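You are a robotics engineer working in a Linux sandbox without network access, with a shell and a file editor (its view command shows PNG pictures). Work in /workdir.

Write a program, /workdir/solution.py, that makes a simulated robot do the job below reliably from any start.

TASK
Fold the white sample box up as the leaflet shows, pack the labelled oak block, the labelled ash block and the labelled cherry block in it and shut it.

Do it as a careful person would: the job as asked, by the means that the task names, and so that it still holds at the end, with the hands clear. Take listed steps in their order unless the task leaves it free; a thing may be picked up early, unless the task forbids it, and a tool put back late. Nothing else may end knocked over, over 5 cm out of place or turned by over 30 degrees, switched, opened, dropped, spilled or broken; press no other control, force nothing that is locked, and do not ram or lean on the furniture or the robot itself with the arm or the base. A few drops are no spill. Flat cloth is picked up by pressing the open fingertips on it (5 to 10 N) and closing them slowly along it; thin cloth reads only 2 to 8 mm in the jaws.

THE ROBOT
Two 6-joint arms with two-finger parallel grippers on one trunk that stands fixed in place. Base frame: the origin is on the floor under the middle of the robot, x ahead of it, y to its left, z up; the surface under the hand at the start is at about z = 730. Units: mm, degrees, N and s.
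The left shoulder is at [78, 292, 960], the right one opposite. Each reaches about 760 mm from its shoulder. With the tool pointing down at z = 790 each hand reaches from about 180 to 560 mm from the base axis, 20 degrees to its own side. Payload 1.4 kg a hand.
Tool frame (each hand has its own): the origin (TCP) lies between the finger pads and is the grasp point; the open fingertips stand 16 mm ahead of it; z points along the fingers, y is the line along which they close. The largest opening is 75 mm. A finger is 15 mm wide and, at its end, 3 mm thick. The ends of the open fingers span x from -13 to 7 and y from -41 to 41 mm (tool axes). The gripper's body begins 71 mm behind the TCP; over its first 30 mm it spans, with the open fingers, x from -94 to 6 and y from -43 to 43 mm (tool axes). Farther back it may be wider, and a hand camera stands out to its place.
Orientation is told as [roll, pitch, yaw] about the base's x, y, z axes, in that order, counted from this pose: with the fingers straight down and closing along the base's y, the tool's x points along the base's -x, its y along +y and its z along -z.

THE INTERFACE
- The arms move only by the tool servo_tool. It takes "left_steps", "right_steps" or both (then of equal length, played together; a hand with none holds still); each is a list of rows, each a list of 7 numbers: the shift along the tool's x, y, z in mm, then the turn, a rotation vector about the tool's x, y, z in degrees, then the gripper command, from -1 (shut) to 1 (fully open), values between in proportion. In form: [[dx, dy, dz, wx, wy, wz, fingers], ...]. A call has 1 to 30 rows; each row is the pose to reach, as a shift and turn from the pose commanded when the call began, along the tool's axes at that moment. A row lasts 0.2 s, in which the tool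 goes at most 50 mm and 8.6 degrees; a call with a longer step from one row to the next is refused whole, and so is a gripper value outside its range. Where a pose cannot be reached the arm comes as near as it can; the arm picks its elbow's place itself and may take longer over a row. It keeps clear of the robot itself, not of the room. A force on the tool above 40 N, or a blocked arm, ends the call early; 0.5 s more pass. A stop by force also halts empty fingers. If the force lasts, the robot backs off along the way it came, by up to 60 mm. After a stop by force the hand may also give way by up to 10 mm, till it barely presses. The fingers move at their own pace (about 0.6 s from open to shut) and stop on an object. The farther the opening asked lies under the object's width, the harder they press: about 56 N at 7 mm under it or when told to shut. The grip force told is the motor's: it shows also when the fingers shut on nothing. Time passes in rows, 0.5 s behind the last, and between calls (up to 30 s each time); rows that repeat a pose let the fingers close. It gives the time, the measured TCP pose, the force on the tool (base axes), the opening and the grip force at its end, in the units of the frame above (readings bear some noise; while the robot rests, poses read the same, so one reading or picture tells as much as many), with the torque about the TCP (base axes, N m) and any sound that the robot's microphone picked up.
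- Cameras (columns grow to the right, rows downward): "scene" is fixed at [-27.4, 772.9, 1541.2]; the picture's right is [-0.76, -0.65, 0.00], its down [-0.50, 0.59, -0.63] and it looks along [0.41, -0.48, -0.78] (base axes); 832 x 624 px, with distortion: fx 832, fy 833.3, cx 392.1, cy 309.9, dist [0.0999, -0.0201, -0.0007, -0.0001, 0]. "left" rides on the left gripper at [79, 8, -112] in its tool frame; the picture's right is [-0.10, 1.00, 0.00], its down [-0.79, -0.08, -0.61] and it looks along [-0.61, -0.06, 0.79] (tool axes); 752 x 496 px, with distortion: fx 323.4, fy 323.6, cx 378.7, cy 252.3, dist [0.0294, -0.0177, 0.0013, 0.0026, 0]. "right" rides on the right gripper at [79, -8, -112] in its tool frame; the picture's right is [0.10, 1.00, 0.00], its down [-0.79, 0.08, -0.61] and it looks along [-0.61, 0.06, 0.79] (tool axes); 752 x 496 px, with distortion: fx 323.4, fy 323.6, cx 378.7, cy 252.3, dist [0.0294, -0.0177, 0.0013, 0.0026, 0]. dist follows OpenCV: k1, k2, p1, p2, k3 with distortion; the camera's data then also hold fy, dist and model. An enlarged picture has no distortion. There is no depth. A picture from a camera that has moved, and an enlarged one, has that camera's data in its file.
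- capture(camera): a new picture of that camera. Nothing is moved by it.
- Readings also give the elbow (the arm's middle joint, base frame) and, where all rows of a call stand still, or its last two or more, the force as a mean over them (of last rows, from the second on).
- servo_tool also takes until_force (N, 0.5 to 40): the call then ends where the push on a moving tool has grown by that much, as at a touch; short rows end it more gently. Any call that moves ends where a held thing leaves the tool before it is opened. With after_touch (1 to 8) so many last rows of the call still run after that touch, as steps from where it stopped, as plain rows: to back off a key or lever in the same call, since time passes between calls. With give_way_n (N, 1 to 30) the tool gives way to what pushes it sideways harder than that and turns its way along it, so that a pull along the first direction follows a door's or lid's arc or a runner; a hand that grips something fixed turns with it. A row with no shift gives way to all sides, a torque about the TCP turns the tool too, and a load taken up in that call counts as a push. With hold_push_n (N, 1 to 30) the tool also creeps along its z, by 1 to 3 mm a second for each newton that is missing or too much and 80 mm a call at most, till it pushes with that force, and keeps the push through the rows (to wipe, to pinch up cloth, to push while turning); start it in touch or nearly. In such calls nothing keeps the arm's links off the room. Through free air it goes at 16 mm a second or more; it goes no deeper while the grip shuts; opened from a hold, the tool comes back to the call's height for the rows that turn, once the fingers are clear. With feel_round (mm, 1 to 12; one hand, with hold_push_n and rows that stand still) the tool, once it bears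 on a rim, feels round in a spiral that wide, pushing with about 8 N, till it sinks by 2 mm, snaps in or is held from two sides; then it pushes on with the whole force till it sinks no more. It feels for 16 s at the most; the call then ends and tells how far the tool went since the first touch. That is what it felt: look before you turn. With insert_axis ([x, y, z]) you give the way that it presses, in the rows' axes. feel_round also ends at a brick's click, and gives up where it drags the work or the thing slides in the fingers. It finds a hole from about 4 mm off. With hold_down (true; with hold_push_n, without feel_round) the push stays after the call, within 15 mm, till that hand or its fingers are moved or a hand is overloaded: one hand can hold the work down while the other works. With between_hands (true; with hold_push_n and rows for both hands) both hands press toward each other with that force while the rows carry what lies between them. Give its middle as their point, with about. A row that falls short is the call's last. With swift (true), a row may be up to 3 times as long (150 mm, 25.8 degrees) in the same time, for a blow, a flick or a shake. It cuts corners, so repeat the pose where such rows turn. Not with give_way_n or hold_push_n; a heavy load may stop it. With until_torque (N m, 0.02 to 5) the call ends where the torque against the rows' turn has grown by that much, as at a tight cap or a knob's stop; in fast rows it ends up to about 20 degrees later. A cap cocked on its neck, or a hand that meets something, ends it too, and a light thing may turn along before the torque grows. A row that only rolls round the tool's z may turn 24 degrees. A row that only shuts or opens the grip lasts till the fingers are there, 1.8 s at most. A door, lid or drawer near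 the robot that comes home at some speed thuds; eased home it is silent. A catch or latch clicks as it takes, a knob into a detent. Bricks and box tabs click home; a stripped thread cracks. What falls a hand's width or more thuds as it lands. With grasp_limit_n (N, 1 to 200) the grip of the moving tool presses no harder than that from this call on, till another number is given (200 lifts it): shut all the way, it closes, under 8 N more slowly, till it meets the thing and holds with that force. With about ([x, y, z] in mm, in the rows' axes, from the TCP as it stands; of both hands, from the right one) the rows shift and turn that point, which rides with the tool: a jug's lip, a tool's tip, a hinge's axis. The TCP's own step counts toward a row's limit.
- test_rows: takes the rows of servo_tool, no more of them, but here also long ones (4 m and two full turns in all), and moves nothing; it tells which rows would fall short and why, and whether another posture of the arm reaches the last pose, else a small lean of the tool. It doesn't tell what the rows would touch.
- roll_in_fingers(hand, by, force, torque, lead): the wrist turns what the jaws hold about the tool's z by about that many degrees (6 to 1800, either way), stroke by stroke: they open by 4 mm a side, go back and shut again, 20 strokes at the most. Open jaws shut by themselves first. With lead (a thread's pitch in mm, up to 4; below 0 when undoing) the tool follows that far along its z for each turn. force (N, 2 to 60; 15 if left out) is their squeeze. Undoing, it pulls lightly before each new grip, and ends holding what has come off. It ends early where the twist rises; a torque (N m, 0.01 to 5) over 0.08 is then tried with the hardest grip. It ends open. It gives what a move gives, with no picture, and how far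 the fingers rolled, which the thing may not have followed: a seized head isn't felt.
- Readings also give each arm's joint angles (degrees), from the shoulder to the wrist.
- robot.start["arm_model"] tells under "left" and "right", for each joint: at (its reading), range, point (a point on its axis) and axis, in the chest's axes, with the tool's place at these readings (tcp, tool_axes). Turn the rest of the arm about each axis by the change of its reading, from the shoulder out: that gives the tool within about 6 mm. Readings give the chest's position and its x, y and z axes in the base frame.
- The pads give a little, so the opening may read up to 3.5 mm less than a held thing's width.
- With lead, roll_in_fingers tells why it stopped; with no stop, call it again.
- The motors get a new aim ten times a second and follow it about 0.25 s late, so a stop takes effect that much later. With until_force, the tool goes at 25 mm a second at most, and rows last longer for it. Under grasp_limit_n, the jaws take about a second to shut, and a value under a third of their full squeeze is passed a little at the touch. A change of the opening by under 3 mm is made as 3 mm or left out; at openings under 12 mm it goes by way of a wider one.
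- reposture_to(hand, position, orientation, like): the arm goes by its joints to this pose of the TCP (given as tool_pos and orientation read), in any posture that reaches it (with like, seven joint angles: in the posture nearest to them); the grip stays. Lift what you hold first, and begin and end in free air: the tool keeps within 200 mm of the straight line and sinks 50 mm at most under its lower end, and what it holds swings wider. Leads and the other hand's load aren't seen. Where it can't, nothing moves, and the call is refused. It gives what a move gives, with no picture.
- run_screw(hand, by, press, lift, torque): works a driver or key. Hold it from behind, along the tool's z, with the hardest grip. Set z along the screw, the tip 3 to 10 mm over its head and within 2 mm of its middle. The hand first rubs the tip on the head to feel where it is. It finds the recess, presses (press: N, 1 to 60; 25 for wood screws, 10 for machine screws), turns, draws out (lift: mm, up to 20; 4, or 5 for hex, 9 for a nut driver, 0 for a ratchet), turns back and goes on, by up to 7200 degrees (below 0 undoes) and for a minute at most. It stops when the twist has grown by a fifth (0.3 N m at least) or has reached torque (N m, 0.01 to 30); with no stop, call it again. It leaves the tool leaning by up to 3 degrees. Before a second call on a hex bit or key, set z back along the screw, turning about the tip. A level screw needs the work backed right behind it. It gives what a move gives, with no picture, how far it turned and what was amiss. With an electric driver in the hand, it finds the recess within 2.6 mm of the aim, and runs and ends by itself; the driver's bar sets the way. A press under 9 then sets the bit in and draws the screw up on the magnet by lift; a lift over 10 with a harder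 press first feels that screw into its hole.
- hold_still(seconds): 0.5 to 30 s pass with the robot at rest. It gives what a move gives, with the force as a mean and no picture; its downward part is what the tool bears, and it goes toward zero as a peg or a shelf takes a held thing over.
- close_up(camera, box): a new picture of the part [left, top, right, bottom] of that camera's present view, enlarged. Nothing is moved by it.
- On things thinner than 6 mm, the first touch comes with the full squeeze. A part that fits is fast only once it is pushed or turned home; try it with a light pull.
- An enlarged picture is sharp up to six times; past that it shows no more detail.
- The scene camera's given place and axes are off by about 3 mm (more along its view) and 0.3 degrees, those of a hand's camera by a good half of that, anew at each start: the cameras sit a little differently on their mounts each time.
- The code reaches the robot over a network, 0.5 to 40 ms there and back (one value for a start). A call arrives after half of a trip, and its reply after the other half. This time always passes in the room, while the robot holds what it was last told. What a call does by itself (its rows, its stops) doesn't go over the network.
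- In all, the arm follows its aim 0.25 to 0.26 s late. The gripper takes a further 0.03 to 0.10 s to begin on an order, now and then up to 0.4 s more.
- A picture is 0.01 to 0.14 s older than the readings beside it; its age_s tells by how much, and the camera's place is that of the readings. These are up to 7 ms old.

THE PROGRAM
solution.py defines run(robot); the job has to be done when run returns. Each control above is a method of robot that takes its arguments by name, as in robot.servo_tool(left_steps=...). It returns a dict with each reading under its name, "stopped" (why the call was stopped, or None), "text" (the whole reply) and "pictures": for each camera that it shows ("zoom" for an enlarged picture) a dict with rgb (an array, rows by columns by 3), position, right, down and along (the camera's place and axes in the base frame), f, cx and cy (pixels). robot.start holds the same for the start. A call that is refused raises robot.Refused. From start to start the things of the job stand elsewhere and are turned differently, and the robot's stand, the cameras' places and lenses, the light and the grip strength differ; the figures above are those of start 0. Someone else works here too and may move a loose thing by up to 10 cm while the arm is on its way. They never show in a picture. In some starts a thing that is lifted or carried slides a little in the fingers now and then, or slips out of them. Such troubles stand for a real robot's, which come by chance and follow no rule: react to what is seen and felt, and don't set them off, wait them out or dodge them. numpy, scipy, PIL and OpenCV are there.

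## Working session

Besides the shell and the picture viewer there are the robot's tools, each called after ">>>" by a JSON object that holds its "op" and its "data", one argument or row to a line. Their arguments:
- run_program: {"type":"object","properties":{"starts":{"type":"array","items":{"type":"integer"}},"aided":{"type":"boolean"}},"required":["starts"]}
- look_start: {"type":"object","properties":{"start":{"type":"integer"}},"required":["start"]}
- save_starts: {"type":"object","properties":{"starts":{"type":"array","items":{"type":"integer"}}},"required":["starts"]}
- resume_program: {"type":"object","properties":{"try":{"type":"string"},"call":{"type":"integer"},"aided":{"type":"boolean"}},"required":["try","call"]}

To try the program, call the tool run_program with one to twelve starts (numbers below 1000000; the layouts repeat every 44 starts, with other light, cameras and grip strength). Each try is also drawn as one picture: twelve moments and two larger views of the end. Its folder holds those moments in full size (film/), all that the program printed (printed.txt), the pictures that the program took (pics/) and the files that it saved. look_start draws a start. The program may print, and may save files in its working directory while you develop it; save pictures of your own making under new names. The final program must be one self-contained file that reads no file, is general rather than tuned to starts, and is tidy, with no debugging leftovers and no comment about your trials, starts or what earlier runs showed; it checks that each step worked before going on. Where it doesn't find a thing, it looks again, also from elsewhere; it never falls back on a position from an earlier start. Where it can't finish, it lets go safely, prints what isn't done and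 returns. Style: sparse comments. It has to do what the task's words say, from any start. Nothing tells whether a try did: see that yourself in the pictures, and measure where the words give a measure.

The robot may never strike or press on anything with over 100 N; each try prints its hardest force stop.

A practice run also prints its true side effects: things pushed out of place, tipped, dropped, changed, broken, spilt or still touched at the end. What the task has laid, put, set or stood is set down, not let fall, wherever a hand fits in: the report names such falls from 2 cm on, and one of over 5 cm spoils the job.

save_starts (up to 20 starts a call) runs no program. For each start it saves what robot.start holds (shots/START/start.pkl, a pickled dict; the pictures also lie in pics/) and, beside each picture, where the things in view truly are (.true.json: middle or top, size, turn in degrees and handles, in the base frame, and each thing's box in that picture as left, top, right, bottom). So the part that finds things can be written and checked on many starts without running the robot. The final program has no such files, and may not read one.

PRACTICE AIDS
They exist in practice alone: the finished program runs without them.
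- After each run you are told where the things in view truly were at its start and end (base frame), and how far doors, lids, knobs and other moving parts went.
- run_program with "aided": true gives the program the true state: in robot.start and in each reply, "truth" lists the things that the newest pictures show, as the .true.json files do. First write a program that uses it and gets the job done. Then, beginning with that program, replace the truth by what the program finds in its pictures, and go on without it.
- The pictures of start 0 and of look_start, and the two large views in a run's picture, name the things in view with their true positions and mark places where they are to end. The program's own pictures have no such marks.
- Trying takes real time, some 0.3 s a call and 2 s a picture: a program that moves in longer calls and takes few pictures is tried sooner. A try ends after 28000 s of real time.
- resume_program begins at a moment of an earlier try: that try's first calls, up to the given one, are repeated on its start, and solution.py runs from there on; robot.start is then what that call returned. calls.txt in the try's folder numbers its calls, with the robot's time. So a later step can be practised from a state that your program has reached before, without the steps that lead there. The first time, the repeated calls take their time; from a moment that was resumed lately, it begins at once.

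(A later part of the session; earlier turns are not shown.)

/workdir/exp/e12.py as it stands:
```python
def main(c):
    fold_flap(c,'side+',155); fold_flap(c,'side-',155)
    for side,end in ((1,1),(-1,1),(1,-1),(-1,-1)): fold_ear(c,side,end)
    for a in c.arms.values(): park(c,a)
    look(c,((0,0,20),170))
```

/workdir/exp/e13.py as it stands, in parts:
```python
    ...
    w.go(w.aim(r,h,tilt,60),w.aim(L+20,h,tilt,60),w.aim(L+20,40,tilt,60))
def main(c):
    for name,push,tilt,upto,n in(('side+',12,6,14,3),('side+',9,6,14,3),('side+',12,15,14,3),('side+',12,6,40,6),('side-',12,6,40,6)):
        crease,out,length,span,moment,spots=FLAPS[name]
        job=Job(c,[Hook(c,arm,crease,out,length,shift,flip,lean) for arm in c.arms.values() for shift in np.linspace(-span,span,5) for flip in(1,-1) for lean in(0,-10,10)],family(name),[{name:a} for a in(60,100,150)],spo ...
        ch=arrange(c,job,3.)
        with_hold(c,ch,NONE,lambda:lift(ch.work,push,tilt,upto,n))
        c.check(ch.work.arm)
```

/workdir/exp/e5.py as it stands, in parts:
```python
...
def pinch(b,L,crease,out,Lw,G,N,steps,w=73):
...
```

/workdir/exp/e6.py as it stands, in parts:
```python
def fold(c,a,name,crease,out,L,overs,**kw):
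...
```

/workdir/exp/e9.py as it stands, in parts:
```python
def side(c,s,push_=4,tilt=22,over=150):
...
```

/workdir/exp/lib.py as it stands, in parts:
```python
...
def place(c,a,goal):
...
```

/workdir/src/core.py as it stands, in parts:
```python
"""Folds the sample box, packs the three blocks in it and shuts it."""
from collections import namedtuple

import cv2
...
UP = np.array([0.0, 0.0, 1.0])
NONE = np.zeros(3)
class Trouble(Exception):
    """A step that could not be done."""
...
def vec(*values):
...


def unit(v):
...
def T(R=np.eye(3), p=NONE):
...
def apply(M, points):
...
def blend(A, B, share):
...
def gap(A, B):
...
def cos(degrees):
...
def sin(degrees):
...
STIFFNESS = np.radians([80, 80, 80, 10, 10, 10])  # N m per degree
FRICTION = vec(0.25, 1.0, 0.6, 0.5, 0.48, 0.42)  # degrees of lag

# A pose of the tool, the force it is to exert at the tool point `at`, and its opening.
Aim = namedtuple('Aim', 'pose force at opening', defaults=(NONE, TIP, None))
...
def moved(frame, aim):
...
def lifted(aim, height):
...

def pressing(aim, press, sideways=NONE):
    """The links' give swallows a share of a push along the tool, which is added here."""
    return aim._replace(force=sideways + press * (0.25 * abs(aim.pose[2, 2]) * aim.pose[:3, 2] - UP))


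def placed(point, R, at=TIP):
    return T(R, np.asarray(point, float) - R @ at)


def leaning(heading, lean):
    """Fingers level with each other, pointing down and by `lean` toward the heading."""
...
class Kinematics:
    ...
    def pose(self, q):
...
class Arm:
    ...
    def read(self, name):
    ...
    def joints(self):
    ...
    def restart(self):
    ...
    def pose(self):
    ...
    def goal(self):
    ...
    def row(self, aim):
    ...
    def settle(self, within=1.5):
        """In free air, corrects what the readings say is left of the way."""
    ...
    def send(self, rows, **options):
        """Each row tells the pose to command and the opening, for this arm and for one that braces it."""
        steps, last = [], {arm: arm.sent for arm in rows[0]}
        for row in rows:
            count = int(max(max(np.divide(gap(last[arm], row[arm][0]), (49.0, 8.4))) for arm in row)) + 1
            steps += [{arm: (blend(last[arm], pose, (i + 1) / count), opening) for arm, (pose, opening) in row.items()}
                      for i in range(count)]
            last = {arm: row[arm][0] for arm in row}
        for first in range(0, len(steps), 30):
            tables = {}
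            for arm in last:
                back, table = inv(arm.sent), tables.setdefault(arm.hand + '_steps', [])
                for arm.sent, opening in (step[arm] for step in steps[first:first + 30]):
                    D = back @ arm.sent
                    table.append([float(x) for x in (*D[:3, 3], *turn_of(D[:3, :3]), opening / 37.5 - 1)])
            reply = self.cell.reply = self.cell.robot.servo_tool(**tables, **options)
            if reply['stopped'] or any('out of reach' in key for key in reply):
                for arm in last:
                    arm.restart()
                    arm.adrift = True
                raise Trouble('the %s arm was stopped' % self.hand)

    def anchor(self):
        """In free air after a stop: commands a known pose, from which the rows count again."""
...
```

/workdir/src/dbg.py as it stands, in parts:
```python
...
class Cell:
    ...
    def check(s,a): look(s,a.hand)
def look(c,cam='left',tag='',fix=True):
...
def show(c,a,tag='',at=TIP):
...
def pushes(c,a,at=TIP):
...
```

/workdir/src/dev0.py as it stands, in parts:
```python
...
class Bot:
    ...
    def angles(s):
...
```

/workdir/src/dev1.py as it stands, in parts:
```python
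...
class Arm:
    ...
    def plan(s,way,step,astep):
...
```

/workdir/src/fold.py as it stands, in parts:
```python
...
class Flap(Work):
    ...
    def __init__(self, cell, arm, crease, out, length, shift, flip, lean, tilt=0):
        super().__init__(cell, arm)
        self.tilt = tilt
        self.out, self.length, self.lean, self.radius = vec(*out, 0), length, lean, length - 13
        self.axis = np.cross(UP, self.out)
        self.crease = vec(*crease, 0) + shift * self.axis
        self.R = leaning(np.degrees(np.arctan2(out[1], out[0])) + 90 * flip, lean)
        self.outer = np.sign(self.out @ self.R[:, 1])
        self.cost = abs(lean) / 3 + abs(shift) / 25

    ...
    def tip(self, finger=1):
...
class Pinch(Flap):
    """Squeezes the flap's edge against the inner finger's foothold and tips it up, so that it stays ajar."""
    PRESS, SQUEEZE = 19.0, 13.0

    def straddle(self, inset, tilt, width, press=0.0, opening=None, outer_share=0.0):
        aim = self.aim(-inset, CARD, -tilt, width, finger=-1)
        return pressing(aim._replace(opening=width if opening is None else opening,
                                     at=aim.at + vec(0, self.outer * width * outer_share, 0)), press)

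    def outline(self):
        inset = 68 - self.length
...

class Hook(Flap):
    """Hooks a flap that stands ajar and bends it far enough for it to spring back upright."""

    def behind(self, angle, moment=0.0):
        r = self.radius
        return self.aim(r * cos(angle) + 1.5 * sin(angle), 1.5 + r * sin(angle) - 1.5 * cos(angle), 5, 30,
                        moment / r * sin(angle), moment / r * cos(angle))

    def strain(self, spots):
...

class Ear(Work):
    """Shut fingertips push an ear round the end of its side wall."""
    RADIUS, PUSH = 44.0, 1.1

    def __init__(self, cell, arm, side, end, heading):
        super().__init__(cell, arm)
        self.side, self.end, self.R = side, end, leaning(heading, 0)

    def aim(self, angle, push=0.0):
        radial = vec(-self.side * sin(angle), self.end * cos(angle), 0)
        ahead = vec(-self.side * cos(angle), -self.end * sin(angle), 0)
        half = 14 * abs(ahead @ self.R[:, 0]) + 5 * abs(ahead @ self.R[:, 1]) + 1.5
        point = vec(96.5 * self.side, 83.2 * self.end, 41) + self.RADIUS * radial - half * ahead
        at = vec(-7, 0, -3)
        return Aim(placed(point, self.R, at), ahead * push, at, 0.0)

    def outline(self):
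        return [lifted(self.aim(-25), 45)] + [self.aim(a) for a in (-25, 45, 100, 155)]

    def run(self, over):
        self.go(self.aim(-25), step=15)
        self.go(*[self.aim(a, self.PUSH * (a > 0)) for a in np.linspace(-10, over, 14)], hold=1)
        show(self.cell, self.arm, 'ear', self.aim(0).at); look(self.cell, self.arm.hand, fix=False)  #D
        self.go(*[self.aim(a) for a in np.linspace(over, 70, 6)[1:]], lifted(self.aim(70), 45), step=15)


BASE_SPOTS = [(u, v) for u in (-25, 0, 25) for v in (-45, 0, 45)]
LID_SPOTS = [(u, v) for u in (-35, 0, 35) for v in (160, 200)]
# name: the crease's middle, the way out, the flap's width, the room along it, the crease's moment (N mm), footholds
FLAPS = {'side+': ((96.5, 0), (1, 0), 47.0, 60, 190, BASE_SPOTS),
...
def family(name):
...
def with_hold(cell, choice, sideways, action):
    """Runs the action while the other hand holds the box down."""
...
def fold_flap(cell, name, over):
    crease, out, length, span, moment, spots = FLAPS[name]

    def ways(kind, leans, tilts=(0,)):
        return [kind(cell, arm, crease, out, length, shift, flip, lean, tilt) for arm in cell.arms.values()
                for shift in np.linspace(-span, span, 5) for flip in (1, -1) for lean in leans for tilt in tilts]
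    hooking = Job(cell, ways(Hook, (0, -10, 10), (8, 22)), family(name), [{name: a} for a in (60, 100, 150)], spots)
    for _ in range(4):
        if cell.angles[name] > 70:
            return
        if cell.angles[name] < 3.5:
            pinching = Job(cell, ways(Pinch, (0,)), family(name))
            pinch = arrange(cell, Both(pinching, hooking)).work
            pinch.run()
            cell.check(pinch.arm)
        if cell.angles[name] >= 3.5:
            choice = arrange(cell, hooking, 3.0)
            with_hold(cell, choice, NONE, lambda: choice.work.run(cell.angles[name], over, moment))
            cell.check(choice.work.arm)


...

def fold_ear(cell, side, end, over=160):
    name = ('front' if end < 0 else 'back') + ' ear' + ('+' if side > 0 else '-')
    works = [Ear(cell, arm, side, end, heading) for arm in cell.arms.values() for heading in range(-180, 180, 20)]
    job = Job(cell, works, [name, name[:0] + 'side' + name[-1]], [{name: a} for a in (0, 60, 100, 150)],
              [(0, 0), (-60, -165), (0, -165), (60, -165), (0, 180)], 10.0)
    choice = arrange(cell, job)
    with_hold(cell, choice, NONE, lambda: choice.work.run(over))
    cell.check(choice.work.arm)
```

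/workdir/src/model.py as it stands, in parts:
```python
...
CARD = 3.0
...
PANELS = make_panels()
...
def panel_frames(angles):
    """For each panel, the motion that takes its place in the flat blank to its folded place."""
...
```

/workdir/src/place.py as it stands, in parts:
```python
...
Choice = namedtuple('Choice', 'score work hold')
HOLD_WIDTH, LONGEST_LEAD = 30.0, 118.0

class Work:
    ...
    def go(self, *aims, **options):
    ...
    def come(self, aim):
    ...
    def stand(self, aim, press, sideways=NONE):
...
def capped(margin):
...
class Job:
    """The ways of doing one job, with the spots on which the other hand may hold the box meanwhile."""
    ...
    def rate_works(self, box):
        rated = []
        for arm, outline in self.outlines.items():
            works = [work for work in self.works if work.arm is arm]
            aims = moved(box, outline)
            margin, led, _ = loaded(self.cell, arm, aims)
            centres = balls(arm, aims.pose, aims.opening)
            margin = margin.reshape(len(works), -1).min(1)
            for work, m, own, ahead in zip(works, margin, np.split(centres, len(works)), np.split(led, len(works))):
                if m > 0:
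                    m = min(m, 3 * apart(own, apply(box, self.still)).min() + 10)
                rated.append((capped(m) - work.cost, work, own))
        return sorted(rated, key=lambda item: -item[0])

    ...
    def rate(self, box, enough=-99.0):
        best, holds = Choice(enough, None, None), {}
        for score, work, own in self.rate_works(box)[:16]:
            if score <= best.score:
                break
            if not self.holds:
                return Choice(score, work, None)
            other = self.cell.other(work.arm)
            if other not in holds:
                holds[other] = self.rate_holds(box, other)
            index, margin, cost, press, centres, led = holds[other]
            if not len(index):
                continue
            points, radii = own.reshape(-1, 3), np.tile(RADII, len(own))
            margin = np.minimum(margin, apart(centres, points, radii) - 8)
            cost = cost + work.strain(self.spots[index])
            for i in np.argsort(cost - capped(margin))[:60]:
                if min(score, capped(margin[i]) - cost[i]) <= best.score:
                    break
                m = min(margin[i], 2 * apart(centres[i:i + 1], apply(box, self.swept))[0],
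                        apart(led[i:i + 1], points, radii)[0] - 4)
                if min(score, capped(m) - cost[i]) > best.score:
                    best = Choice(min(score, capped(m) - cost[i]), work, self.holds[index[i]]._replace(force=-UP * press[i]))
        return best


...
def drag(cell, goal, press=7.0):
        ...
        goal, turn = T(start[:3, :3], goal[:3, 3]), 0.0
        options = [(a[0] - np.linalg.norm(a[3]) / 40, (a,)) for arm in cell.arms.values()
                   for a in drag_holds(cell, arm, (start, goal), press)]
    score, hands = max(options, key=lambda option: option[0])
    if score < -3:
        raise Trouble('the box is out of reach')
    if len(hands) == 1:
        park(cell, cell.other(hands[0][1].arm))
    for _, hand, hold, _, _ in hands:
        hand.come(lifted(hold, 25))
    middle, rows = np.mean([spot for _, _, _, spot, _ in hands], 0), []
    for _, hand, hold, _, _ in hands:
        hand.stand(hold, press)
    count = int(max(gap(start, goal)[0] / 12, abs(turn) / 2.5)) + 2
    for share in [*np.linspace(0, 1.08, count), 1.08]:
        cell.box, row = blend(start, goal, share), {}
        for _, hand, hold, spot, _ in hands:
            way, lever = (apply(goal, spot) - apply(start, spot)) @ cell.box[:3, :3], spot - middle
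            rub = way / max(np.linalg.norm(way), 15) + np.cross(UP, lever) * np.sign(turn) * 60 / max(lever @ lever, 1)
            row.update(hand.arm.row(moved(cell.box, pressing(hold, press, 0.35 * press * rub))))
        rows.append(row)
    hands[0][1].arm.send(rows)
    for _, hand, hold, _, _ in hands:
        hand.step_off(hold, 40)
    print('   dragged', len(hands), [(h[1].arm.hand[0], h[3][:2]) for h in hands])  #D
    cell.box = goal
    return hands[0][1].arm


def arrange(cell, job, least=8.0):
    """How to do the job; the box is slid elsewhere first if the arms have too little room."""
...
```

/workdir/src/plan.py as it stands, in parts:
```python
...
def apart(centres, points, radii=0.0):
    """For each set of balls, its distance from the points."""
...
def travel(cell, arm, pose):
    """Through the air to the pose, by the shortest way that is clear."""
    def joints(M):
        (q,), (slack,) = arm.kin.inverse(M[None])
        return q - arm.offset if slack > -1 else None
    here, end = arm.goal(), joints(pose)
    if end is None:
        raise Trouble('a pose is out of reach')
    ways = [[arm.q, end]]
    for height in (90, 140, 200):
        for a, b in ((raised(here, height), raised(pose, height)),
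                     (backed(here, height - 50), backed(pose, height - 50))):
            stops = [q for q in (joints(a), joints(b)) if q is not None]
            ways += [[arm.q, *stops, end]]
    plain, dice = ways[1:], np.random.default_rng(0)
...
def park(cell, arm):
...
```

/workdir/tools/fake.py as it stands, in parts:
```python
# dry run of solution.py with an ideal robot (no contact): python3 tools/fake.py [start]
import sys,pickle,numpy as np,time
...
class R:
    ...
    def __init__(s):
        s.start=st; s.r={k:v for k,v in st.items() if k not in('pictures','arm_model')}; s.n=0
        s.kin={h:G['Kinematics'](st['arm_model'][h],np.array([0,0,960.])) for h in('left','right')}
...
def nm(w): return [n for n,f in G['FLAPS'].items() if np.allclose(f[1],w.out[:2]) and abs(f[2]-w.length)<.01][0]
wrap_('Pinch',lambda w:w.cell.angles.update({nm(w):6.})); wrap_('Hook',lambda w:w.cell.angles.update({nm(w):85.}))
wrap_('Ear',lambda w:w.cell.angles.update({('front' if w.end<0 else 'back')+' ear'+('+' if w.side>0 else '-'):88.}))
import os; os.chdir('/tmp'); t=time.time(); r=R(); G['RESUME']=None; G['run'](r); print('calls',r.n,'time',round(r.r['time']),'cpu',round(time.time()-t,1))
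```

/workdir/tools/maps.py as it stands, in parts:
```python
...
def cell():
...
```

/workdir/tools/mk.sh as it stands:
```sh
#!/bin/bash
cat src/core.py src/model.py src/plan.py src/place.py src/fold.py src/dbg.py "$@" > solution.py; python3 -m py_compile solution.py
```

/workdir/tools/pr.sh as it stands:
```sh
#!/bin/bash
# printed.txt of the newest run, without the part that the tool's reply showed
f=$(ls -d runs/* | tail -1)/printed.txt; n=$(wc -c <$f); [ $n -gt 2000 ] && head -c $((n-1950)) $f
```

```bash
cd /workdir
python3 - <<'E'
s=open('src/core.py').read()
a=s.index("def pressing("); b=s.index("def placed(")
s=s[:a]+'''def pressing(aim, press, sideways=NONE):
    return aim._replace(pose=T(p=-UP * GIVE * press) @ aim.pose, force=sideways - press * UP)


'''+s[b:]
s=s.replace("# degrees of lag\n","# degrees of lag\nGIVE = 0.16  # mm per N that the readings don't show\n")
open('src/core.py','w').write(s)
s=open('src/place.py').read()
s=s.replace("30.0, 118.0","30.0, 102.0")
open('src/place.py','w').write(s)
s=open('src/fold.py').read()
a=s.index("    PRESS, SQUEEZE"); b=s.index("class Hook")
s=s[:a]+'''    PRESS, SQUEEZE = 20.0, 13.0

    def straddle(self, inset, tilt, width, press=0.0, opening=None):
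        aim = self.aim(-inset, CARD, -tilt, width, finger=-1)
        return pressing(aim._replace(opening=width if opening is None else opening), press)

    def outline(self):
        inset = 68 - self.length
        return [self.straddle(inset, -4, 75, self.PRESS), self.straddle(inset, 14, 68, self.PRESS),
                lifted(self.straddle(inset, 0, 75), 30)]

    def run(self, level):
        """Gives the width at which the jaws held: the inner finger slips till it bears enough of the press."""
        L, press, inset = self.length, self.PRESS, 68 - self.length
        self.come(self.outline()[-1])
        self.stand(self.straddle(inset, level, 75), press)
        print('   stand', np.round(self.tip(), 1), np.round(self.tip(-1), 1))  #D
        self.go(self.straddle(inset, level, 69, press, 0), hold=5, grasp_limit_n=self.SQUEEZE)
        held, tilt, inset = self.arm.read('opening'), level, -self.tip(-1)[0]
        print('   shut', round(level, 1), held, self.arm.read('grasp_force'), np.round(self.tip(), 1), np.round(self.tip(-1), 1))  #D
        if held > L + 5 and self.arm.read('grasp_force') > 5:
            aims, back = [], held - L
            for rise in np.linspace(0, 25 * L / held, 9):
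                width, tilt = back * cos(rise) + np.sqrt(L ** 2 - (back * sin(rise)) ** 2), rise - 2.7
                aims.append(self.straddle(inset, tilt, width, press, 0))
            self.go(*aims)
            print('   top', self.arm.read('opening'), self.arm.read('grasp_force'), np.round(self.tip(), 1)); look(self.cell, self.arm.hand, fix=False)  #D
        self.go(self.straddle(inset + 1, tilt, 75, 6), lifted(self.straddle(inset + 1, tilt, 75), 6),
                lifted(self.straddle(inset - 4, 0, 75), 30))
        return held


'''+s[b:]
s=s.replace("            pinch.run()\n","            level += np.clip((62 - pinch.run(level)) / 6, -1.2, 1.5)\n")
s=s.replace("    for _ in range(4):\n        if cell.angles[name] > 70:","    level = -4.0\n    for _ in range(4):\n        if cell.angles[name] > 62:")
open('src/fold.py','w').write(s)
s=open('tools/fake.py').read()
open('tools/fake.py','w').write(s)
E
tools/mk.sh exp/e12.py && python3 tools/fake.py | grep -v '^[0-9]* *$' | grep -E "score|sear|TRO|calls|Err"
```

```text
score 16 Pinch left [96.5  0.   0. ] 0 [-0. -1.  0.]
score 16 Hook left [96.5 60.   0. ] 8 [-0. -1.  0.] hold [-25. -45.   3.] [ 0.   0.4 -0.9] -17.0
   searched 76 14 (array([405., 200.]), 0)
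score 14 Pinch left [-96.5 -30.    0. ] 0 [0. 1. 0.]
score 14 Hook left [-96.5  30.    0. ] 8 [-0. -1.  0.] hold [ 25. -45.   3.] [ 0.   0.7 -0.7] -14.0
score 27 Ear left   [-0.2  1.   0. ] hold [   0. -165.    3.] [ 0.  0. -1.] -10.0
score 27 Ear left   [-0.5 -0.9  0. ] hold [   0. -165.    3.] [ 0.  0. -1.] -10.0
score 14 Ear left   [-0.2 -1.   0. ] hold [ -60. -165.    3.] [ 0.4 -0.4 -0.8] -10.0
score 20 Ear left   [-0.5 -0.9  0. ] hold [  60. -165.    3.] [-0.1  0.6 -0.8] -10.0
calls 83 time 208 cpu 8.8
```

>>> {"op": "run_program", "data": {
  "starts": [0],
  "aided": true
}}

```text
start 0: the program ran to its end; ended at 41 s after 25 calls; force stops 0; side effects: sample box is still touched; sample box right side is still touched; picture: runs/029_start0/film.png
truly, at the start (base frame, mm): white sample box middle [336.0, 246.0, 731.0], turned -7.0 degrees; labelled oak block middle [517.0, -143.0, 751.0], turned 71.0 degrees; white sample box inside top [336.0, 248.0, 733.0], turned -7.0 degrees; labelled ash block middle [441.0, -117.0, 751.0], turned 71.0 degrees; labelled cherry block middle [366.0, -90.0, 751.0], turned 71.0 degrees; order board middle [441.0, -117.0, 736.0], turned 71.0 degrees; white sample box inner wall middle [317.0, 82.0, 731.0], turned to 0.0 degrees (shut 90.0, open 0.0); white sample box front wall middle [324.0, 136.0, 731.0], turned to -0.0 degrees (shut 90.0, open 0.0); white sample box wall top middle [320.0, 109.0, 731.0], turned to -0.0 degrees (shut 90.0, open 0.0); white sample box left front ear middle [204.0, 148.0, 731.0], turned to -0.0 degrees (shut 90.0, open 0.0); white sample box left side middle [216.0, 260.0, 731.0], turned to 0.0 degrees (shut 90.0, open 0.0); white sample box right front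 ear middle [443.0, 121.0, 731.0], turned to -0.0 degrees (shut 90.0, open 0.0); white sample box right side middle [456.0, 232.0, 731.0], turned to 0.0 degrees (shut 90.0, open 0.0); white sample box back wall middle [349.0, 356.0, 731.0], turned to -0.0 degrees (shut 90.0, open 0.0); white sample box left back ear middle [229.0, 369.0, 731.0], turned to 0.0 degrees (shut 90.0, open 0.0); white sample box right back ear middle [469.0, 342.0, 731.0], turned to 0.0 degrees (shut 90.0, open 0.0)
truly, at the end (base frame, mm): white sample box middle [331.0, 247.0, 731.0], turned -3.0 degrees; white sample box inside top [331.0, 248.0, 733.0], turned -3.0 degrees; labelled cherry block middle [366.0, -90.0, 751.0], turned 71.0 degrees; white sample box right back ear middle [418.0, 352.0, 750.0], turned to -6.0 degrees (shut 90.0, open 0.0); white sample box front wall middle [324.0, 136.0, 732.0], turned to 0.0 degrees (shut 90.0, open 0.0); white sample box right side middle [409.0, 242.0, 748.0], turned to 137.9 degrees (shut 90.0, open 0.0); white sample box back wall middle [338.0, 357.0, 731.0], turned to 0.0 degrees (shut 90.0, open 0.0); white sample box wall top middle [323.0, 109.0, 732.0], turned to -0.0 degrees (shut 90.0, open 0.0); white sample box left side middle [211.0, 254.0, 732.0], turned to 0.0 degrees (shut 90.0, open 0.0); white sample box left front ear middle [204.0, 142.0, 732.0], turned to 0.0 degrees (shut 90.0, open 0.0); white sample box inner wall middle [321.0, 82.0, 732.0], turned to -0.0 degrees (shut 90.0, open 0.0); white sample box right front ear middle [405.0, 130.0, 750.0], turned to -6.0 degrees (shut 90.0, open 0.0); white sample box lid middle [344.0, 463.0, 731.0], turned to -0.0 degrees (shut 90.0, open 0.0); white sample box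 right lid wing middle [455.0, 459.0, 732.0], turned to 0.0 degrees (shut 90.0, open 0.0); white sample box left back ear middle [217.0, 364.0, 732.0], turned to 0.0 degrees (shut 90.0, open 0.0); white sample box left lid wing middle [234.0, 472.0, 732.0], turned to 0.0 degrees (shut 90.0, open 0.0)
truly, parts that move: white sample box inner wall turns from 90 (shut) to 0 (open) degrees: 0 at the start, 0 to 0 on the way, -0 at the end; white sample box front wall turns from 90 (shut) to 0 (open) degrees: -0 at the start, -0 to -0 on the way, 0 at the end; white sample box wall top turns from 90 (shut) to 0 (open) degrees: -0 at the start, -0 to -0 on the way, -0 at the end; white sample box left front ear turns from 90 (shut) to 0 (open) degrees: -0 at the start, -0 to -0 on the way, 0 at the end; white sample box left side turns from 90 (shut) to 0 (open) degrees: 0 at the start, 0 to 0 on the way, 0 at the end; white sample box right front ear turns from 90 (shut) to 0 (open) degrees: -0 at the start, -6 to -0 on the way, -6 at the end; white sample box right side turns from 90 (shut) to 0 (open) degrees: 0 at the start, 0 to 137.9 on the way, 137.9 at the end; white sample box back wall turns from 90 (shut) to 0 (open) degrees: -0 at the start, -0 to -0 on the way, 0 at the end
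score 16 Pinch left [96.5  0.   0. ] 0 [-0. -1.  0.]
   stand [53.8 -5.1] [-20.4  -0.3]
   shut -4.0 60.2 15.5 [50.6 -3.6] [-9.6 -1.2]
   top 57.7 11.1 [44.1 15.9]
8  +side=24 ([338.0, 246.0, 731.0], -6.0, 0)
10  +side=6 ([338.0, 246.0, 732.0], -6.0, 0)
score 16 Hook left [96.5 60.   0. ] 8 [-0. -1.  0.] hold [-25. -45.   3.] [ 0.   0.4 -0.9] -17.0
   edge [44.8 -2.3]
   55 [26.8 24.1] [-5.6 -0.8  0.1]
21  +side=38 ([331.0, 247.0, 731.0], -4.0, 0)
   at 100 89 39 190 [-5.2 -1.1 -2. ]
23  +side=74 ([331.0, 247.0, 731.0], -3.0, 0)
  !! 24 None {'left hand out of reach, approached as far as the arm can': 'row 5 (row 5: the arm would meet the other arm; short by 3.0 mm and 0.0 degrees)'}
TROUBLE the left arm was stopped
25  +be=-6 +side=138 +fe=-6 ([331.0, 247.0, 731.0], -3.0, 0)
```

```bash
cd /workdir && tools/pr.sh
```

```text
(no output)
```

```bash
cd /workdir && python3 - <<'E'
s=open('src/core.py').read()
s=s.replace("from collections import namedtuple\n","import re\nfrom collections import namedtuple\n")
s=s.replace("""            if reply['stopped'] or any('out of reach' in key for key in reply):
                for arm in last:
                    arm.restart()
                    arm.adrift = True
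                raise Trouble('the %s arm was stopped' % self.hand)
""","""            short = [float(mm) + 4 * float(degrees)
                     for mm, degrees in re.findall(r'short by ([\\d.]+) mm and ([\\d.]+) degrees', reply['text'])]
            for arm in last:
                arm.adrift |= bool(short or reply['stopped'])
            if reply['stopped'] or max(short, default=0) > 12:
                for arm in last:
                    arm.restart()
                raise Trouble('the %s arm was stopped' % self.hand)
""")
open('src/core.py','w').write(s)
s=open('src/plan.py').read()
s=s.replace("""    here, end = arm.goal(), joints(pose)
""","""    if arm.adrift:
        arm.anchor()
    here, end = arm.goal(), joints(pose)
""")
open('src/plan.py','w').write(s)
s=open('src/place.py').read()
s=s.replace("rated.append((capped(m) - work.cost, work, own))","rated.append((capped(m) - work.cost, work, own, ahead))")
s=s.replace("for score, work, own in self.rate_works(box)[:16]:","for score, work, own, ahead in self.rate_works(box)[:16]:")
s=s.replace("""                        apart(led[i:i + 1], points, radii)[0] - 4)""","""                        apart(np.array([led[i], centres[i]]), np.r_[points, ahead.reshape(-1, 3)], np.tile(radii, 2)).min() - 4)""")
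open('src/place.py','w').write(s)
s=open('src/fold.py').read()
s=s.replace("length, lean, length - 13","length, lean, length - 16")
a=s.index("    def outline(self):\n        L = self.length"); b=s.index("class Ear")
s=s[:a]+'''    def edge(self, angle, below, push=0.0, gap=0.0):
        L = self.length
        return self.aim(L * cos(angle) + below * sin(self.tilt) + gap, L * sin(angle) - below, self.tilt, 60, push)

    def outline(self):
        return [lifted(self.edge(0, 0, gap=9), 55), self.edge(0, 0, gap=9), self.behind(90, 200), self.behind(150, 200)]

    def run(self, ajar, over, moment):
        L, push = self.length, 9 - self.tilt / 9
        below = min(L * sin(ajar), 8)
        start = self.edge(ajar, below, gap=9)
        press = 3.0 * (below < 8)
        self.stand(start, press)
        self.go(pressing(self.edge(ajar, below, 0), press, -2 * self.out), step=4)
        angles = ajar + np.linspace(0, 1, 8) ** 1.5 * max(55 - ajar, 0)
        aims = [self.edge(a, below + 0.1 * (a - ajar), min(push, 1.2 * moment / L / sin(a))) for a in angles]
        self.go(aims[0]._replace(force=aims[0].force - press * UP), *aims[1:],
                *[self.behind(a, moment) for a in np.linspace(70, over, 10)])
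        print('   over', np.round(self.tip(), 1), pushes(self.cell, self.arm, self.behind(over).at)); look(self.cell, self.arm.hand, fix=False)  #D
        self.go(*[self.behind(a, m) for a, m in zip(np.linspace(over, 65, 5)[1:], moment * vec(0.5, 0.2, 0, 0))],
                self.aim(26, self.radius, 5, 30), self.aim(26, 75, 5, 30), step=15)


'''+s[b:]
open('src/fold.py','w').write(s)
s=open('tools/fake.py').read()
s=s.replace("if k not in('pictures','arm_model')}; s.n=0","if k not in('pictures','arm_model')}; s.n=0; s.r['stopped']=None")
open('tools/fake.py','w').write(s)
E
tools/mk.sh exp/e12.py && python3 tools/fake.py 2>&1| grep -v '^[0-9]* *$' | grep -E "score|sear|TRO|calls|Err"
```

```text
   searched 56 18 (array([345., 225.]), 18)
score 18 Pinch left [96.5  0.   0. ] 0 [-0.  1.  0.]
score 18 Hook left [96.5 30.   0. ] 22 [-0.  -1.   0.2] hold [-25. -45.   3.] [ 0.6  0.2 -0.7] -14.0
   searched 25 19 (array([345., 200.]), 36)
score 19 Pinch left [-96.5 -60.    0. ] 0 [0. 1. 0.]
score 19 Hook right [-96.5 -60.    0. ] 8 [0.  1.  0.2] hold [ 0. 45.  3.] [ 0.  0. -1.] -18.0
score 27 Ear left   [-0.9 -0.3  0. ] hold [ -60. -165.    3.] [ 0.  0. -1.] -10.0
   searched 26 19 (array([390., 200.]), 18)
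score 23 Ear left   [0.2 1.  0. ] hold [   0. -165.    3.] [ 0.2  0.1 -1. ] -10.0
   searched 14 20 (array([390., 250.]), 9)
score 20 Ear left   [-0.2 -1.   0. ] hold [ -60. -165.    3.] [ 0.3  0.5 -0.8] -10.0
score 15 Ear left   [-0.5 -0.9  0. ] hold [  60. -165.    3.] [ 0.   0.6 -0.8] -10.0
calls 104 time 269 cpu 14.8
```

>>> {"op": "run_program", "data": {
  "starts": [0],
  "aided": true
}}

```text
start 0: the program ran to its end; ended at 333 s after 162 calls; force stops 0; side effects: none; picture: runs/030_start0/film.png
truly, at the start (base frame, mm): white sample box middle [336.0, 246.0, 731.0], turned -7.0 degrees; labelled oak block middle [517.0, -143.0, 751.0], turned 71.0 degrees; white sample box inside top [336.0, 248.0, 733.0], turned -7.0 degrees; labelled ash block middle [441.0, -117.0, 751.0], turned 71.0 degrees; labelled cherry block middle [366.0, -90.0, 751.0], turned 71.0 degrees; order board middle [441.0, -117.0, 736.0], turned 71.0 degrees; white sample box inner wall middle [317.0, 82.0, 731.0], turned to 0.0 degrees (shut 90.0, open 0.0); white sample box front wall middle [324.0, 136.0, 731.0], turned to -0.0 degrees (shut 90.0, open 0.0); white sample box wall top middle [320.0, 109.0, 731.0], turned to -0.0 degrees (shut 90.0, open 0.0); white sample box left front ear middle [204.0, 148.0, 731.0], turned to -0.0 degrees (shut 90.0, open 0.0); white sample box left side middle [216.0, 260.0, 731.0], turned to 0.0 degrees (shut 90.0, open 0.0); white sample box right front ear middle [443.0, 121.0, 731.0], turned to -0.0 degrees (shut 90.0, open 0.0); white sample box right side middle [456.0, 232.0, 731.0], turned to 0.0 degrees (shut 90.0, open 0.0); white sample box back wall middle [349.0, 356.0, 731.0], turned to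 -0.0 degrees (shut 90.0, open 0.0); white sample box left back ear middle [229.0, 369.0, 731.0], turned to 0.0 degrees (shut 90.0, open 0.0); white sample box right back ear middle [469.0, 342.0, 731.0], turned to 0.0 degrees (shut 90.0, open 0.0)
truly, at the end (base frame, mm): white sample box middle [356.0, 200.0, 732.0], turned 17.0 degrees; labelled oak block middle [517.0, -143.0, 751.0], turned 71.0 degrees; white sample box inside top [355.0, 202.0, 733.0], turned 17.0 degrees; labelled ash block middle [441.0, -117.0, 751.0], turned 71.0 degrees; labelled cherry block middle [366.0, -90.0, 751.0], turned 71.0 degrees; white sample box right back ear middle [431.0, 338.0, 751.0], turned to -1.3 degrees (shut 90.0, open 0.0); white sample box lid middle [294.0, 408.0, 731.0], turned to 0.0 degrees (shut 90.0, open 0.0); white sample box back wall middle [324.0, 307.0, 732.0], turned to -0.0 degrees (shut 90.0, open 0.0); white sample box left back ear middle [223.0, 276.0, 754.0], turned to -1.5 degrees (shut 90.0, open 0.0); white sample box right lid wing middle [399.0, 442.0, 732.0], turned to 0.0 degrees (shut 90.0, open 0.0); white sample box left lid wing middle [187.0, 379.0, 732.0], turned to 0.0 degrees (shut 90.0, open 0.0); white sample box lid flap middle [265.0, 505.0, 732.0], turned to 0.0 degrees (shut 90.0, open 0.0); white sample box right side middle [462.0, 232.0, 751.0], turned to 54.1 degrees (shut 90.0, open 0.0); white sample box left side middle [255.0, 170.0, 754.0], turned to 69.2 degrees (shut 90.0, open 0.0); white sample box left front ear middle [306.0, 91.0, 764.0], turned to 75.4 degrees (shut 90.0, open 0.0); box leaflet middle [661.0, 278.0, 863.0], turned -94.0 degrees
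truly, parts that move: white sample box inner wall turns from 90 (shut) to 0 (open) degrees: 0 at the start, 0 to 0.8 on the way, 0.1 at the end; white sample box front wall turns from 90 (shut) to 0 (open) degrees: -0 at the start, -1.5 to 0.1 on the way, -0 at the end; white sample box wall top turns from 90 (shut) to 0 (open) degrees: -0 at the start, -0.1 to 0.7 on the way, 0.7 at the end; white sample box left front ear turns from 90 (shut) to 0 (open) degrees: -0 at the start, -8.5 to 147.5 on the way, 75.4 at the end; white sample box left side turns from 90 (shut) to 0 (open) degrees: 0 at the start, 0 to 139.1 on the way, 69.2 at the end; white sample box right front ear turns from 90 (shut) to 0 (open) degrees: -0 at the start, -5.9 to -0 on the way, -1.4 at the end; white sample box right side turns from 90 (shut) to 0 (open) degrees: 0 at the start, 0 to 138.2 on the way, 54.1 at the end; white sample box back wall turns from 90 (shut) to 0 (open) degrees: -0 at the start, -0.5 to 0.3 on the way, -0 at the end
 -163.]))]
69  +be=-1 +fe=-1 ([341.0, 203.0, 732.0], 33.0, 0)
score 10 Pinch left [-96.5 -60.    0. ] 0 [0. 1. 0.]
   stand [57.3 -1.6] [-17.    0.8]
   shut -4.0 68.6 13.0 [55.3 -1.5] [-13.3   0.1]
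   top 67.2 14.4 [49.6 15.5]
78  -side=21 +fe=-1 +side=70 +be=-1 ([340.0, 203.0, 731.0], 32.0, 0)
80  -side=4 +fe=-1 +side=70 ([340.0, 203.0, 732.0], 32.0, 0)
score 6 Hook right [-96.5 -60.    0. ] 8 [0.  1.  0.2] hold [25. 45.  3.] [ 0.  0. -1.] -18.0
   over [-33.6  26.4] [ 3.1  2.1 -8.2]
94  -fe=-8 -side=139 +side=70 +be=-1 -be=-8 +fe=-1 ([340.0, 203.0, 731.0], 33.0, 0)
97  -fe=-1 +side=70 -side=72 +be=-1 -be=-1 +fe=-1 ([340.0, 203.0, 732.0], 33.0, 0)
score 27 Ear left   [-0.9 -0.3  0. ] hold [ -60. -165.    3.] [ 0.  0. -1.] -10.0
105 ear l at [74.5 38.9 43.4] err [ 7.6 -8.2  2.4] F [ 3.3 -3.2 -0.3] g 0.0 19.3
106  +side=54 -fe=-1 front=-1 +be=-1 +fe=-1 -side=72 -be=-1 ([335.0, 200.0, 732.0], 34.0, 0)
109  -fe=-1 +be=-1 front=-1 +side=54 -side=72 +fe=-1 ([335.0, 200.0, 732.0], 34.0, 0)
   searched 34 25 (array([375., 200.]), 9)
   dragged 2 [('l', array([ 45., 200.])), ('r', array([ -45., -163.]))]
123  -fe=-1 +be=-1 +fe=-1 -side=72 ([356.0, 200.0, 732.0], 17.0, 0)
score 13 Ear left   [-0.9  0.3  0. ] hold [   0. -165.    3.] [ 0.  0. -1.] -10.0
  !! 124 None {'left hand out of reach, approached as far as the arm can': "row 7 (row 7: the arm would meet the robot's body; short by 5.0 mm and 1.0 degrees)"}
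131 ear l at [-28.8  50.5  47. ] err [38.1  3.3  6. ] F [-4.5 -0.2  2. ] g 0.0 19.2
132  inner=1 front=-1 -side=56 -be=-2 +fe=-1 -fe=-1 +side=54 +be=-1 ([356.0, 200.0, 732.0], 17.0, 0)
135  inner=1 front=-1 -be=-2 +fe=-1 -fe=-1 +be=-1 -side=56 ([356.0, 200.0, 732.0], 17.0, 0)
score 15 Ear left   [-0.2  1.   0. ] hold [ -60. -165.    3.] [ 0.  0. -1.] -10.0
144 ear l at [ 81.  -44.3  44. ] err [7.9 0.6 3. ] F [ 5.3 -3.  -1.3] g 0.0 18.8
145  +side=54 -fe=-1 +fe=-1 +be=-1 -side=56 -be=-2 ([355.0, 200.0, 732.0], 17.0, 0)
148  +fe=-1 -fe=-1 +side=54 -side=56 +be=-1 -be=-2 ([356.0, 200.0, 732.0], 17.0, 0)
score 25 Ear right   [-0.5  0.9  0. ] hold [  0. 180.   3.] [ 0.  0. -1.] -10.0
155 ear r at [-72.5 -50.4  44. ] err [-5.5 -3.3  3. ] F [1.5 1.5 0.3] g 0.0 42.9
156  -fe=148 -side=69 wall top=1 -be=-2 +be=-1 ([356.0, 200.0, 732.0], 17.0, 0)
159  -fe=75 wall top=1 +be=-1 -side=69 -be=-2 ([356.0, 200.0, 732.0], 17.0, 0)
  !! 162 None {'2.33 times; it has an f, cx and cy of its own': ''}
162  +be=-1 -be=-2 +side=54 -side=69 -fe=75 ([356.0, 200.0, 732.0], 17.0, 0)
```

```bash
cd /workdir && tools/pr.sh
```

```text
   searched 56 18 (array([345., 225.]), 18)
   dragged 2 [('l', array([  0., 200.])), ('r', array([ -45., -163.]))]
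14   ([344.0, 223.0, 732.0], 10.0, 0)
score 11 Pinch left [96.5  0.   0. ] 0 [-0.  1.  0.]
   stand [51.9 -5. ] [-22.3   0.1]
   shut -4.0 61.4 13.2 [47.8 -3.9] [-13.6  -1.3]
   top 43.3 0.1 [30.4 11.5]
23  +side=5 ([344.0, 222.0, 731.0], 10.0, 0)
25  +side=5 ([343.0, 223.0, 732.0], 10.0, 0)
score 11 Hook left [96.5 30.   0. ] 8 [-0.  -1.   0.2] hold [-25. -45.   3.] [ 0.6  0.3 -0.7] -14.0
   over [-26.8  20.6] [ -1.7  -1.9 -10.6]
37  +side=138 +be=-6 +fe=-6 ([342.0, 223.0, 731.0], 10.0, 0)
40  +side=70 +be=-1 +fe=-1 ([342.0, 223.0, 732.0], 10.0, 0)
   searched 25 19 (array([345., 200.]), 36)
   dragged 2 [('l', array([ 45., 200.])), ('r', array([ -45., -163.]))]
54  +be=-1 +fe=-1 ([349.0, 204.0, 732.0], 30.0, 0)
   searched 44 17 (array([330., 200.]), 36)
   dragged 2 [('l', array([ 45., 200.])), ('r', array([ -45., -163.]))]
69  +be=-1 +fe=-1 ([341.0, 203.0, 732.0], 33.0, 0)
score 10 Pinch left [-96.5 -60.    0. ] 0 [0. 1. 0.]
   stand [57.3 -1.6] [-17.    0.8]
   shut -4.0 68.6 13.0 [55.3 -1.5] [-13.3   0.1]
   top 67.2 14.4 [49.6 15.5]
78  -side=21 +fe=-1 +side=70 +be=-1 ([340.0, 203.0, 731.0], 32.0, 0)
80  -side=4 +fe=-1 +side=70 ([340.0, 203.0, 732.0], 32.0, 0)
score 6 Hook right [-96.5 -60.    0. ] 8 [0.  1.  0.2] hold [25. 45.  3.] [ 0.  0. -1.] -18.0
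   over [-33.6  26.4] [ 3.1  2.1 -8.2]
94  -fe=-8 -side=139 +side=70 +be=-1 -be=-8 +fe=-1 ([340.0,
```

```bash
cd /workdir
python3 - <<'E'
s=open('src/fold.py').read()
a=s.index("class Ear"); b=s.index("BASE_SPOTS")
s=s[:a]+'''class Ear(Work):
    """Shut fingertips push an ear round the end of its side wall."""
    RADIUS, PUSH = 37.0, 1.5

    def __init__(self, cell, arm, name, heading, lean):
        super().__init__(cell, arm)
        self.name, self.R, self.cost = name, leaning(heading, lean), abs(lean) / 4
        self.point = np.sign(PANELS[name][3][0] + (0,)) * (141.8, 83.2 + self.RADIUS, 0)

    def aim(self, angle, push=0.0):
        frame = panel_frames({**self.cell.angles, self.name: angle})[self.name]
        ahead, at = unit(frame[:3, 2] * (1, 1, 0)), vec(-7, 0, -3)
        half = 14.5 * abs(ahead @ self.R[:, 0]) + 5 * abs(ahead @ self.R[:, 1])
        return Aim(placed(apply(frame, self.point) - half * ahead, self.R, at), ahead * push, at, 0.0)

    def outline(self):
        start = self.cell.angles[self.name] - 28
        return [lifted(self.aim(start), 45)] + [self.aim(a) for a in np.linspace(start, 145, 4)]

    def run(self, over):
        start = self.cell.angles[self.name] - 28
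        self.go(lifted(self.aim(start), 28), ease=True)
        self.arm.settle()
        self.go(self.aim(start), *[self.aim(a, self.PUSH) for a in np.linspace(start + 25, over, 14)], hold=1, step=12)
        show(self.cell, self.arm, 'ear', self.aim(0).at); look(self.cell, self.arm.hand, fix=False)  #D
        self.go(*[self.aim(a) for a in np.linspace(over, 55, 6)[1:]], lifted(self.aim(55), 40), step=15)


'''+s[b:]
a=s.index("def fold_ear")
s=s[:a]+'''def fold_ear(cell, name, over=160):
    works = [Ear(cell, arm, name, heading, lean) for arm in cell.arms.values() for heading in range(-180, 180, 20) for lean in (0, 15)]
    job = Job(cell, works, [name], [{name: a} for a in (0, 60, 100, 150)],
              [(0, 0), (-60, -165), (0, -165), (60, -165), (0, 180)], 10.0)
    choice = arrange(cell, job)
    with_hold(cell, choice, NONE, lambda: choice.work.run(over))
    cell.check(choice.work.arm)
'''
open('src/fold.py','w').write(s)
s=open('src/place.py').read()
old=s[s.index("    count = int(max(gap(start, goal)"):s.index("    for _, hand, hold, _, _ in hands:\n        hand.step_off")]
new='''    count = int(max(gap(start, goal)[0] / 12, abs(turn) / 2.5)) + 2
    for share in [*np.linspace(0, 1, count), 1]:
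        cell.box, row, aims = blend(start, goal, share), {}, []
        for _, hand, hold, spot, _ in hands:
            way, lever = (apply(goal, spot) - apply(start, spot)) @ cell.box[:3, :3], spot - middle
            rub = way / max(np.linalg.norm(way), 15) + np.cross(UP, lever) * np.sign(turn) * 60 / max(lever @ lever, 1)
            aims.append(moved(cell.box, pressing(hold, press, 0.35 * press * rub)))
            row.update(hand.arm.row(aims[-1]))
        rows.append(row)
    arms = [hand.arm for _, hand, _, _, _ in hands]
    arms[0].send(rows)
    lags = [(apply(aim.pose, aim.at) - apply(arm.pose(), aim.at)) * (1, 1, 0) for arm, aim in zip(arms, aims)]
    arms[0].send([{key: value for arm, aim, lag in zip(arms, aims, lags)
                   for key, value in arm.row(aim._replace(force=aim.force + 0.2 * share * lag.clip(-25, 25))).items()}
                  for share in (0.3, 0.6, 1.0, 1.0)])
'''
s=s.replace(old,new)
open('src/place.py','w').write(s)
s=open('tools/fake.py').read()
s=s.replace("{('front' if w.end<0 else 'back')+' ear'+('+' if w.side>0 else '-'):88.}","{w.name:75.}").replace("{nm(w):85.}","{nm(w):70.}")
open('tools/fake.py','w').write(s)
E
cat > exp/e14.py <<'E'
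RESUME='030_start0'
class Nudge(Flap):
    def strain(self, spots): return np.abs((spots - self.crease) @ self.axis) / 15
    def outline(self):
        L=self.length; return [self.aim(L+9,30,4,70),self.aim(L+9,0,4,70),self.aim(L-20,36,-8,70)]
    def run(w,push):
        c=w.cell; L=w.length
        w.stand(w.aim(L+9,0,4.5,70),3)
        w.go(*(w.aim(r,0,4.5,70,f,-2.5) for r,f in((L+9,0),(L,2),(L,push))),step=4)
        print('   edge',np.round(w.tip(),1),np.round(w.tip(-1),1),pushes(c,w.arm,w.aim(0,0,0,70).at))
        aims=[w.aim(L*cos(a),L*sin(a),t,70,P,1.5) for a,t,P in((4,2,push),(9,-2,push),(15,-5,push),(24,-8,push*.8),(35,-8,push*.6),(50,-8,4))]
        w.go(*aims)
        print('   top',np.round(w.tip(),1),pushes(c,w.arm,aims[-1].at)); look(c,w.arm.hand,fix=False)
        r,h=w.tip()
        w.go(w.aim(r,h,-8,70),w.aim(L+20,h,0,70),w.aim(L+20,60,0,70))
def main(c):
    for name in ('back ear+','back ear-','front ear+','front ear-'): fold_ear(c,name)
    works=[Nudge(c,c.arms['right'],(0,-134.7),(0,-1),51.3,shift,flip,lean) for shift in(-15,0,15) for flip in(1,-1) for lean in(0,10,-10)]
    for k in range(2):
        job=Job(c,works,family('front'),[{'top':30,'inner':30}],[(u,v) for u in(-25,0,25) for v in(-30,0,30)],20.)
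        ch=arrange(c,job,3.)
        with_hold(c,ch,NONE,lambda:ch.work.run(12))
        c.check(ch.work.arm)
        if c.angles['top']>3: break
    for a in c.arms.values(): park(c,a)
    look(c,((0,-30,20),170))
E
sed "s/^RESUME=.*//; s/^def main(c):/def main(c):\n    c.box=flat_pose(340,203,33); c.angles.update({'side+':70,'side-':72})/" exp/e14.py > /tmp/e.py; tools/mk.sh /tmp/e.py && python3 tools/fake.py 2>&1| grep -E "score|sear|TRO|calls|Err|line"; tools/mk.sh exp/e14.py
```

```text
score 27 Ear left   [-0.2  1.   0. ] hold [ -60. -165.    3.] [ 0.  0. -1.] -10.0
   searched 43 26 (array([390., 200.]), 9)
score 26 Ear left   [-0.2  1.   0. ] hold [   0. -165.    3.] [ 0.  0. -1.] -10.0
score 9 Ear left   [-0.5  0.8 -0.3] hold [ -60. -165.    3.] [ 0.1  0.4 -0.9] -10.0
score 24 Ear right   [-0.2 -1.  -0.3] hold [  0. 180.   3.] [ 0.  0. -1.] -10.0
   searched 36 20 (array([360., 250.]), -9)
score 20 Nudge right [ -15.  -134.7    0. ] 0 [1.  0.  0.2] hold [ 0. 30.  3.] [ 0.  0. -1.] -20.0
score 20 Nudge right [ -15.  -134.7    0. ] 0 [1.  0.  0.2] hold [ 0. 30.  3.] [ 0.  0. -1.] -20.0
calls 76 time 183 cpu 7.7
```

>>> {"op": "resume_program", "data": {
  "try": "030_start0",
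  "call": 97,
  "aided": true
}}

```text
start 0: the program crashed; ended at 206 s after 0 calls; force stops 0; side effects: none; picture: runs/031_start0/film.png
truly, at the start (base frame, mm): white sample box middle [336.0, 246.0, 731.0], turned -7.0 degrees; labelled oak block middle [517.0, -143.0, 751.0], turned 71.0 degrees; white sample box inside top [336.0, 248.0, 733.0], turned -7.0 degrees; labelled ash block middle [441.0, -117.0, 751.0], turned 71.0 degrees; labelled cherry block middle [366.0, -90.0, 751.0], turned 71.0 degrees; order board middle [441.0, -117.0, 736.0], turned 71.0 degrees; white sample box inner wall middle [317.0, 82.0, 731.0], turned to 0.0 degrees (shut 90.0, open 0.0); white sample box front wall middle [324.0, 136.0, 731.0], turned to -0.0 degrees (shut 90.0, open 0.0); white sample box wall top middle [320.0, 109.0, 731.0], turned to -0.0 degrees (shut 90.0, open 0.0); white sample box left front ear middle [204.0, 148.0, 731.0], turned to -0.0 degrees (shut 90.0, open 0.0); white sample box left side middle [216.0, 260.0, 731.0], turned to 0.0 degrees (shut 90.0, open 0.0); white sample box right front ear middle [443.0, 121.0, 731.0], turned to -0.0 degrees (shut 90.0, open 0.0); white sample box right side middle [456.0, 232.0, 731.0], turned to 0.0 degrees (shut 90.0, open 0.0); white sample box back wall middle [349.0, 356.0, 731.0], turned to -0.0 degrees (shut 90.0, open 0.0); white sample box left back ear middle [229.0, 369.0, 731.0], turned to 0.0 degrees (shut 90.0, open 0.0); white sample box right back ear middle [469.0, 342.0, 731.0], turned to 0.0 degrees (shut 90.0, open 0.0)
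truly, at the end (base frame, mm): white sample box middle [340.0, 203.0, 732.0], turned 33.0 degrees; labelled oak block middle [517.0, -143.0, 751.0], turned 71.0 degrees; white sample box inside top [339.0, 204.0, 733.0], turned 33.0 degrees; labelled ash block middle [441.0, -117.0, 751.0], turned 71.0 degrees; labelled cherry block middle [366.0, -90.0, 751.0], turned 71.0 degrees; white sample box back wall middle [281.0, 296.0, 732.0], turned to 0.0 degrees (shut 90.0, open 0.0); white sample box left front ear middle [313.0, 52.0, 754.0], turned to -0.7 degrees (shut 90.0, open 0.0); white sample box right side middle [429.0, 260.0, 754.0], turned to 69.9 degrees (shut 90.0, open 0.0); white sample box left side middle [253.0, 147.0, 754.0], turned to 71.9 degrees (shut 90.0, open 0.0); white sample box right back ear middle [369.0, 353.0, 754.0], turned to -0.9 degrees (shut 90.0, open 0.0); white sample box left back ear middle [193.0, 239.0, 754.0], turned to -0.7 degrees (shut 90.0, open 0.0); white sample box front wall middle [400.0, 110.0, 732.0], turned to 0.0 degrees (shut 90.0, open 0.0); white sample box wall top middle [415.0, 87.0, 732.0], turned to -0.0 degrees (shut 90.0, open 0.0); white sample box right front ear middle [490.0, 165.0, 754.0], turned to -0.9 degrees (shut 90.0, open 0.0); white sample box inner wall middle [430.0, 64.0, 732.0], turned to 0.0 degrees (shut 90.0, open 0.0); white sample box lid middle [224.0, 385.0, 732.0], turned to -0.0 degrees (shut 90.0, open 0.0)
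truly, parts that move: white sample box inner wall turns from 90 (shut) to 0 (open) degrees: 0 at the start, 0 to 0.1 on the way, 0 at the end; white sample box front wall turns from 90 (shut) to 0 (open) degrees: -0 at the start, -0 to -0 on the way, 0 at the end; white sample box wall top turns from 90 (shut) to 0 (open) degrees: -0 at the start, -0 to -0 on the way, -0 at the end; white sample box left front ear turns from 90 (shut) to 0 (open) degrees: -0 at the start, -8.5 to -0 on the way, -0.7 at the end; white sample box left side turns from 90 (shut) to 0 (open) degrees: 0 at the start, 0 to 139.1 on the way, 71.9 at the end; white sample box right front ear turns from 90 (shut) to 0 (open) degrees: -0 at the start, -5.9 to -0 on the way, -0.9 at the end; white sample box right side turns from 90 (shut) to 0 (open) degrees: 0 at the start, 0 to 138.2 on the way, 69.9 at the end; white sample box back wall turns from 90 (shut) to 0 (open) degrees: -0 at the start, -0 to -0 on the way, 0 at the end
Traceback (most recent call last):
  File "solution.py", line 1033, in run
    c=Cell(spy,RESUME)
  File "solution.py", line 1003, in __init__
    L=pickle.load(open(f'/workdir/runs/{resume}/log.pkl','rb')); k=int(np.argmin([abs(d['time']-robot.start['time']) for d in L]))
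                                                                                      ~^^^^^^^^
KeyError: 'time'
```

```bash
cd /workdir && tools/pr.sh
```

```text
(no output)
```

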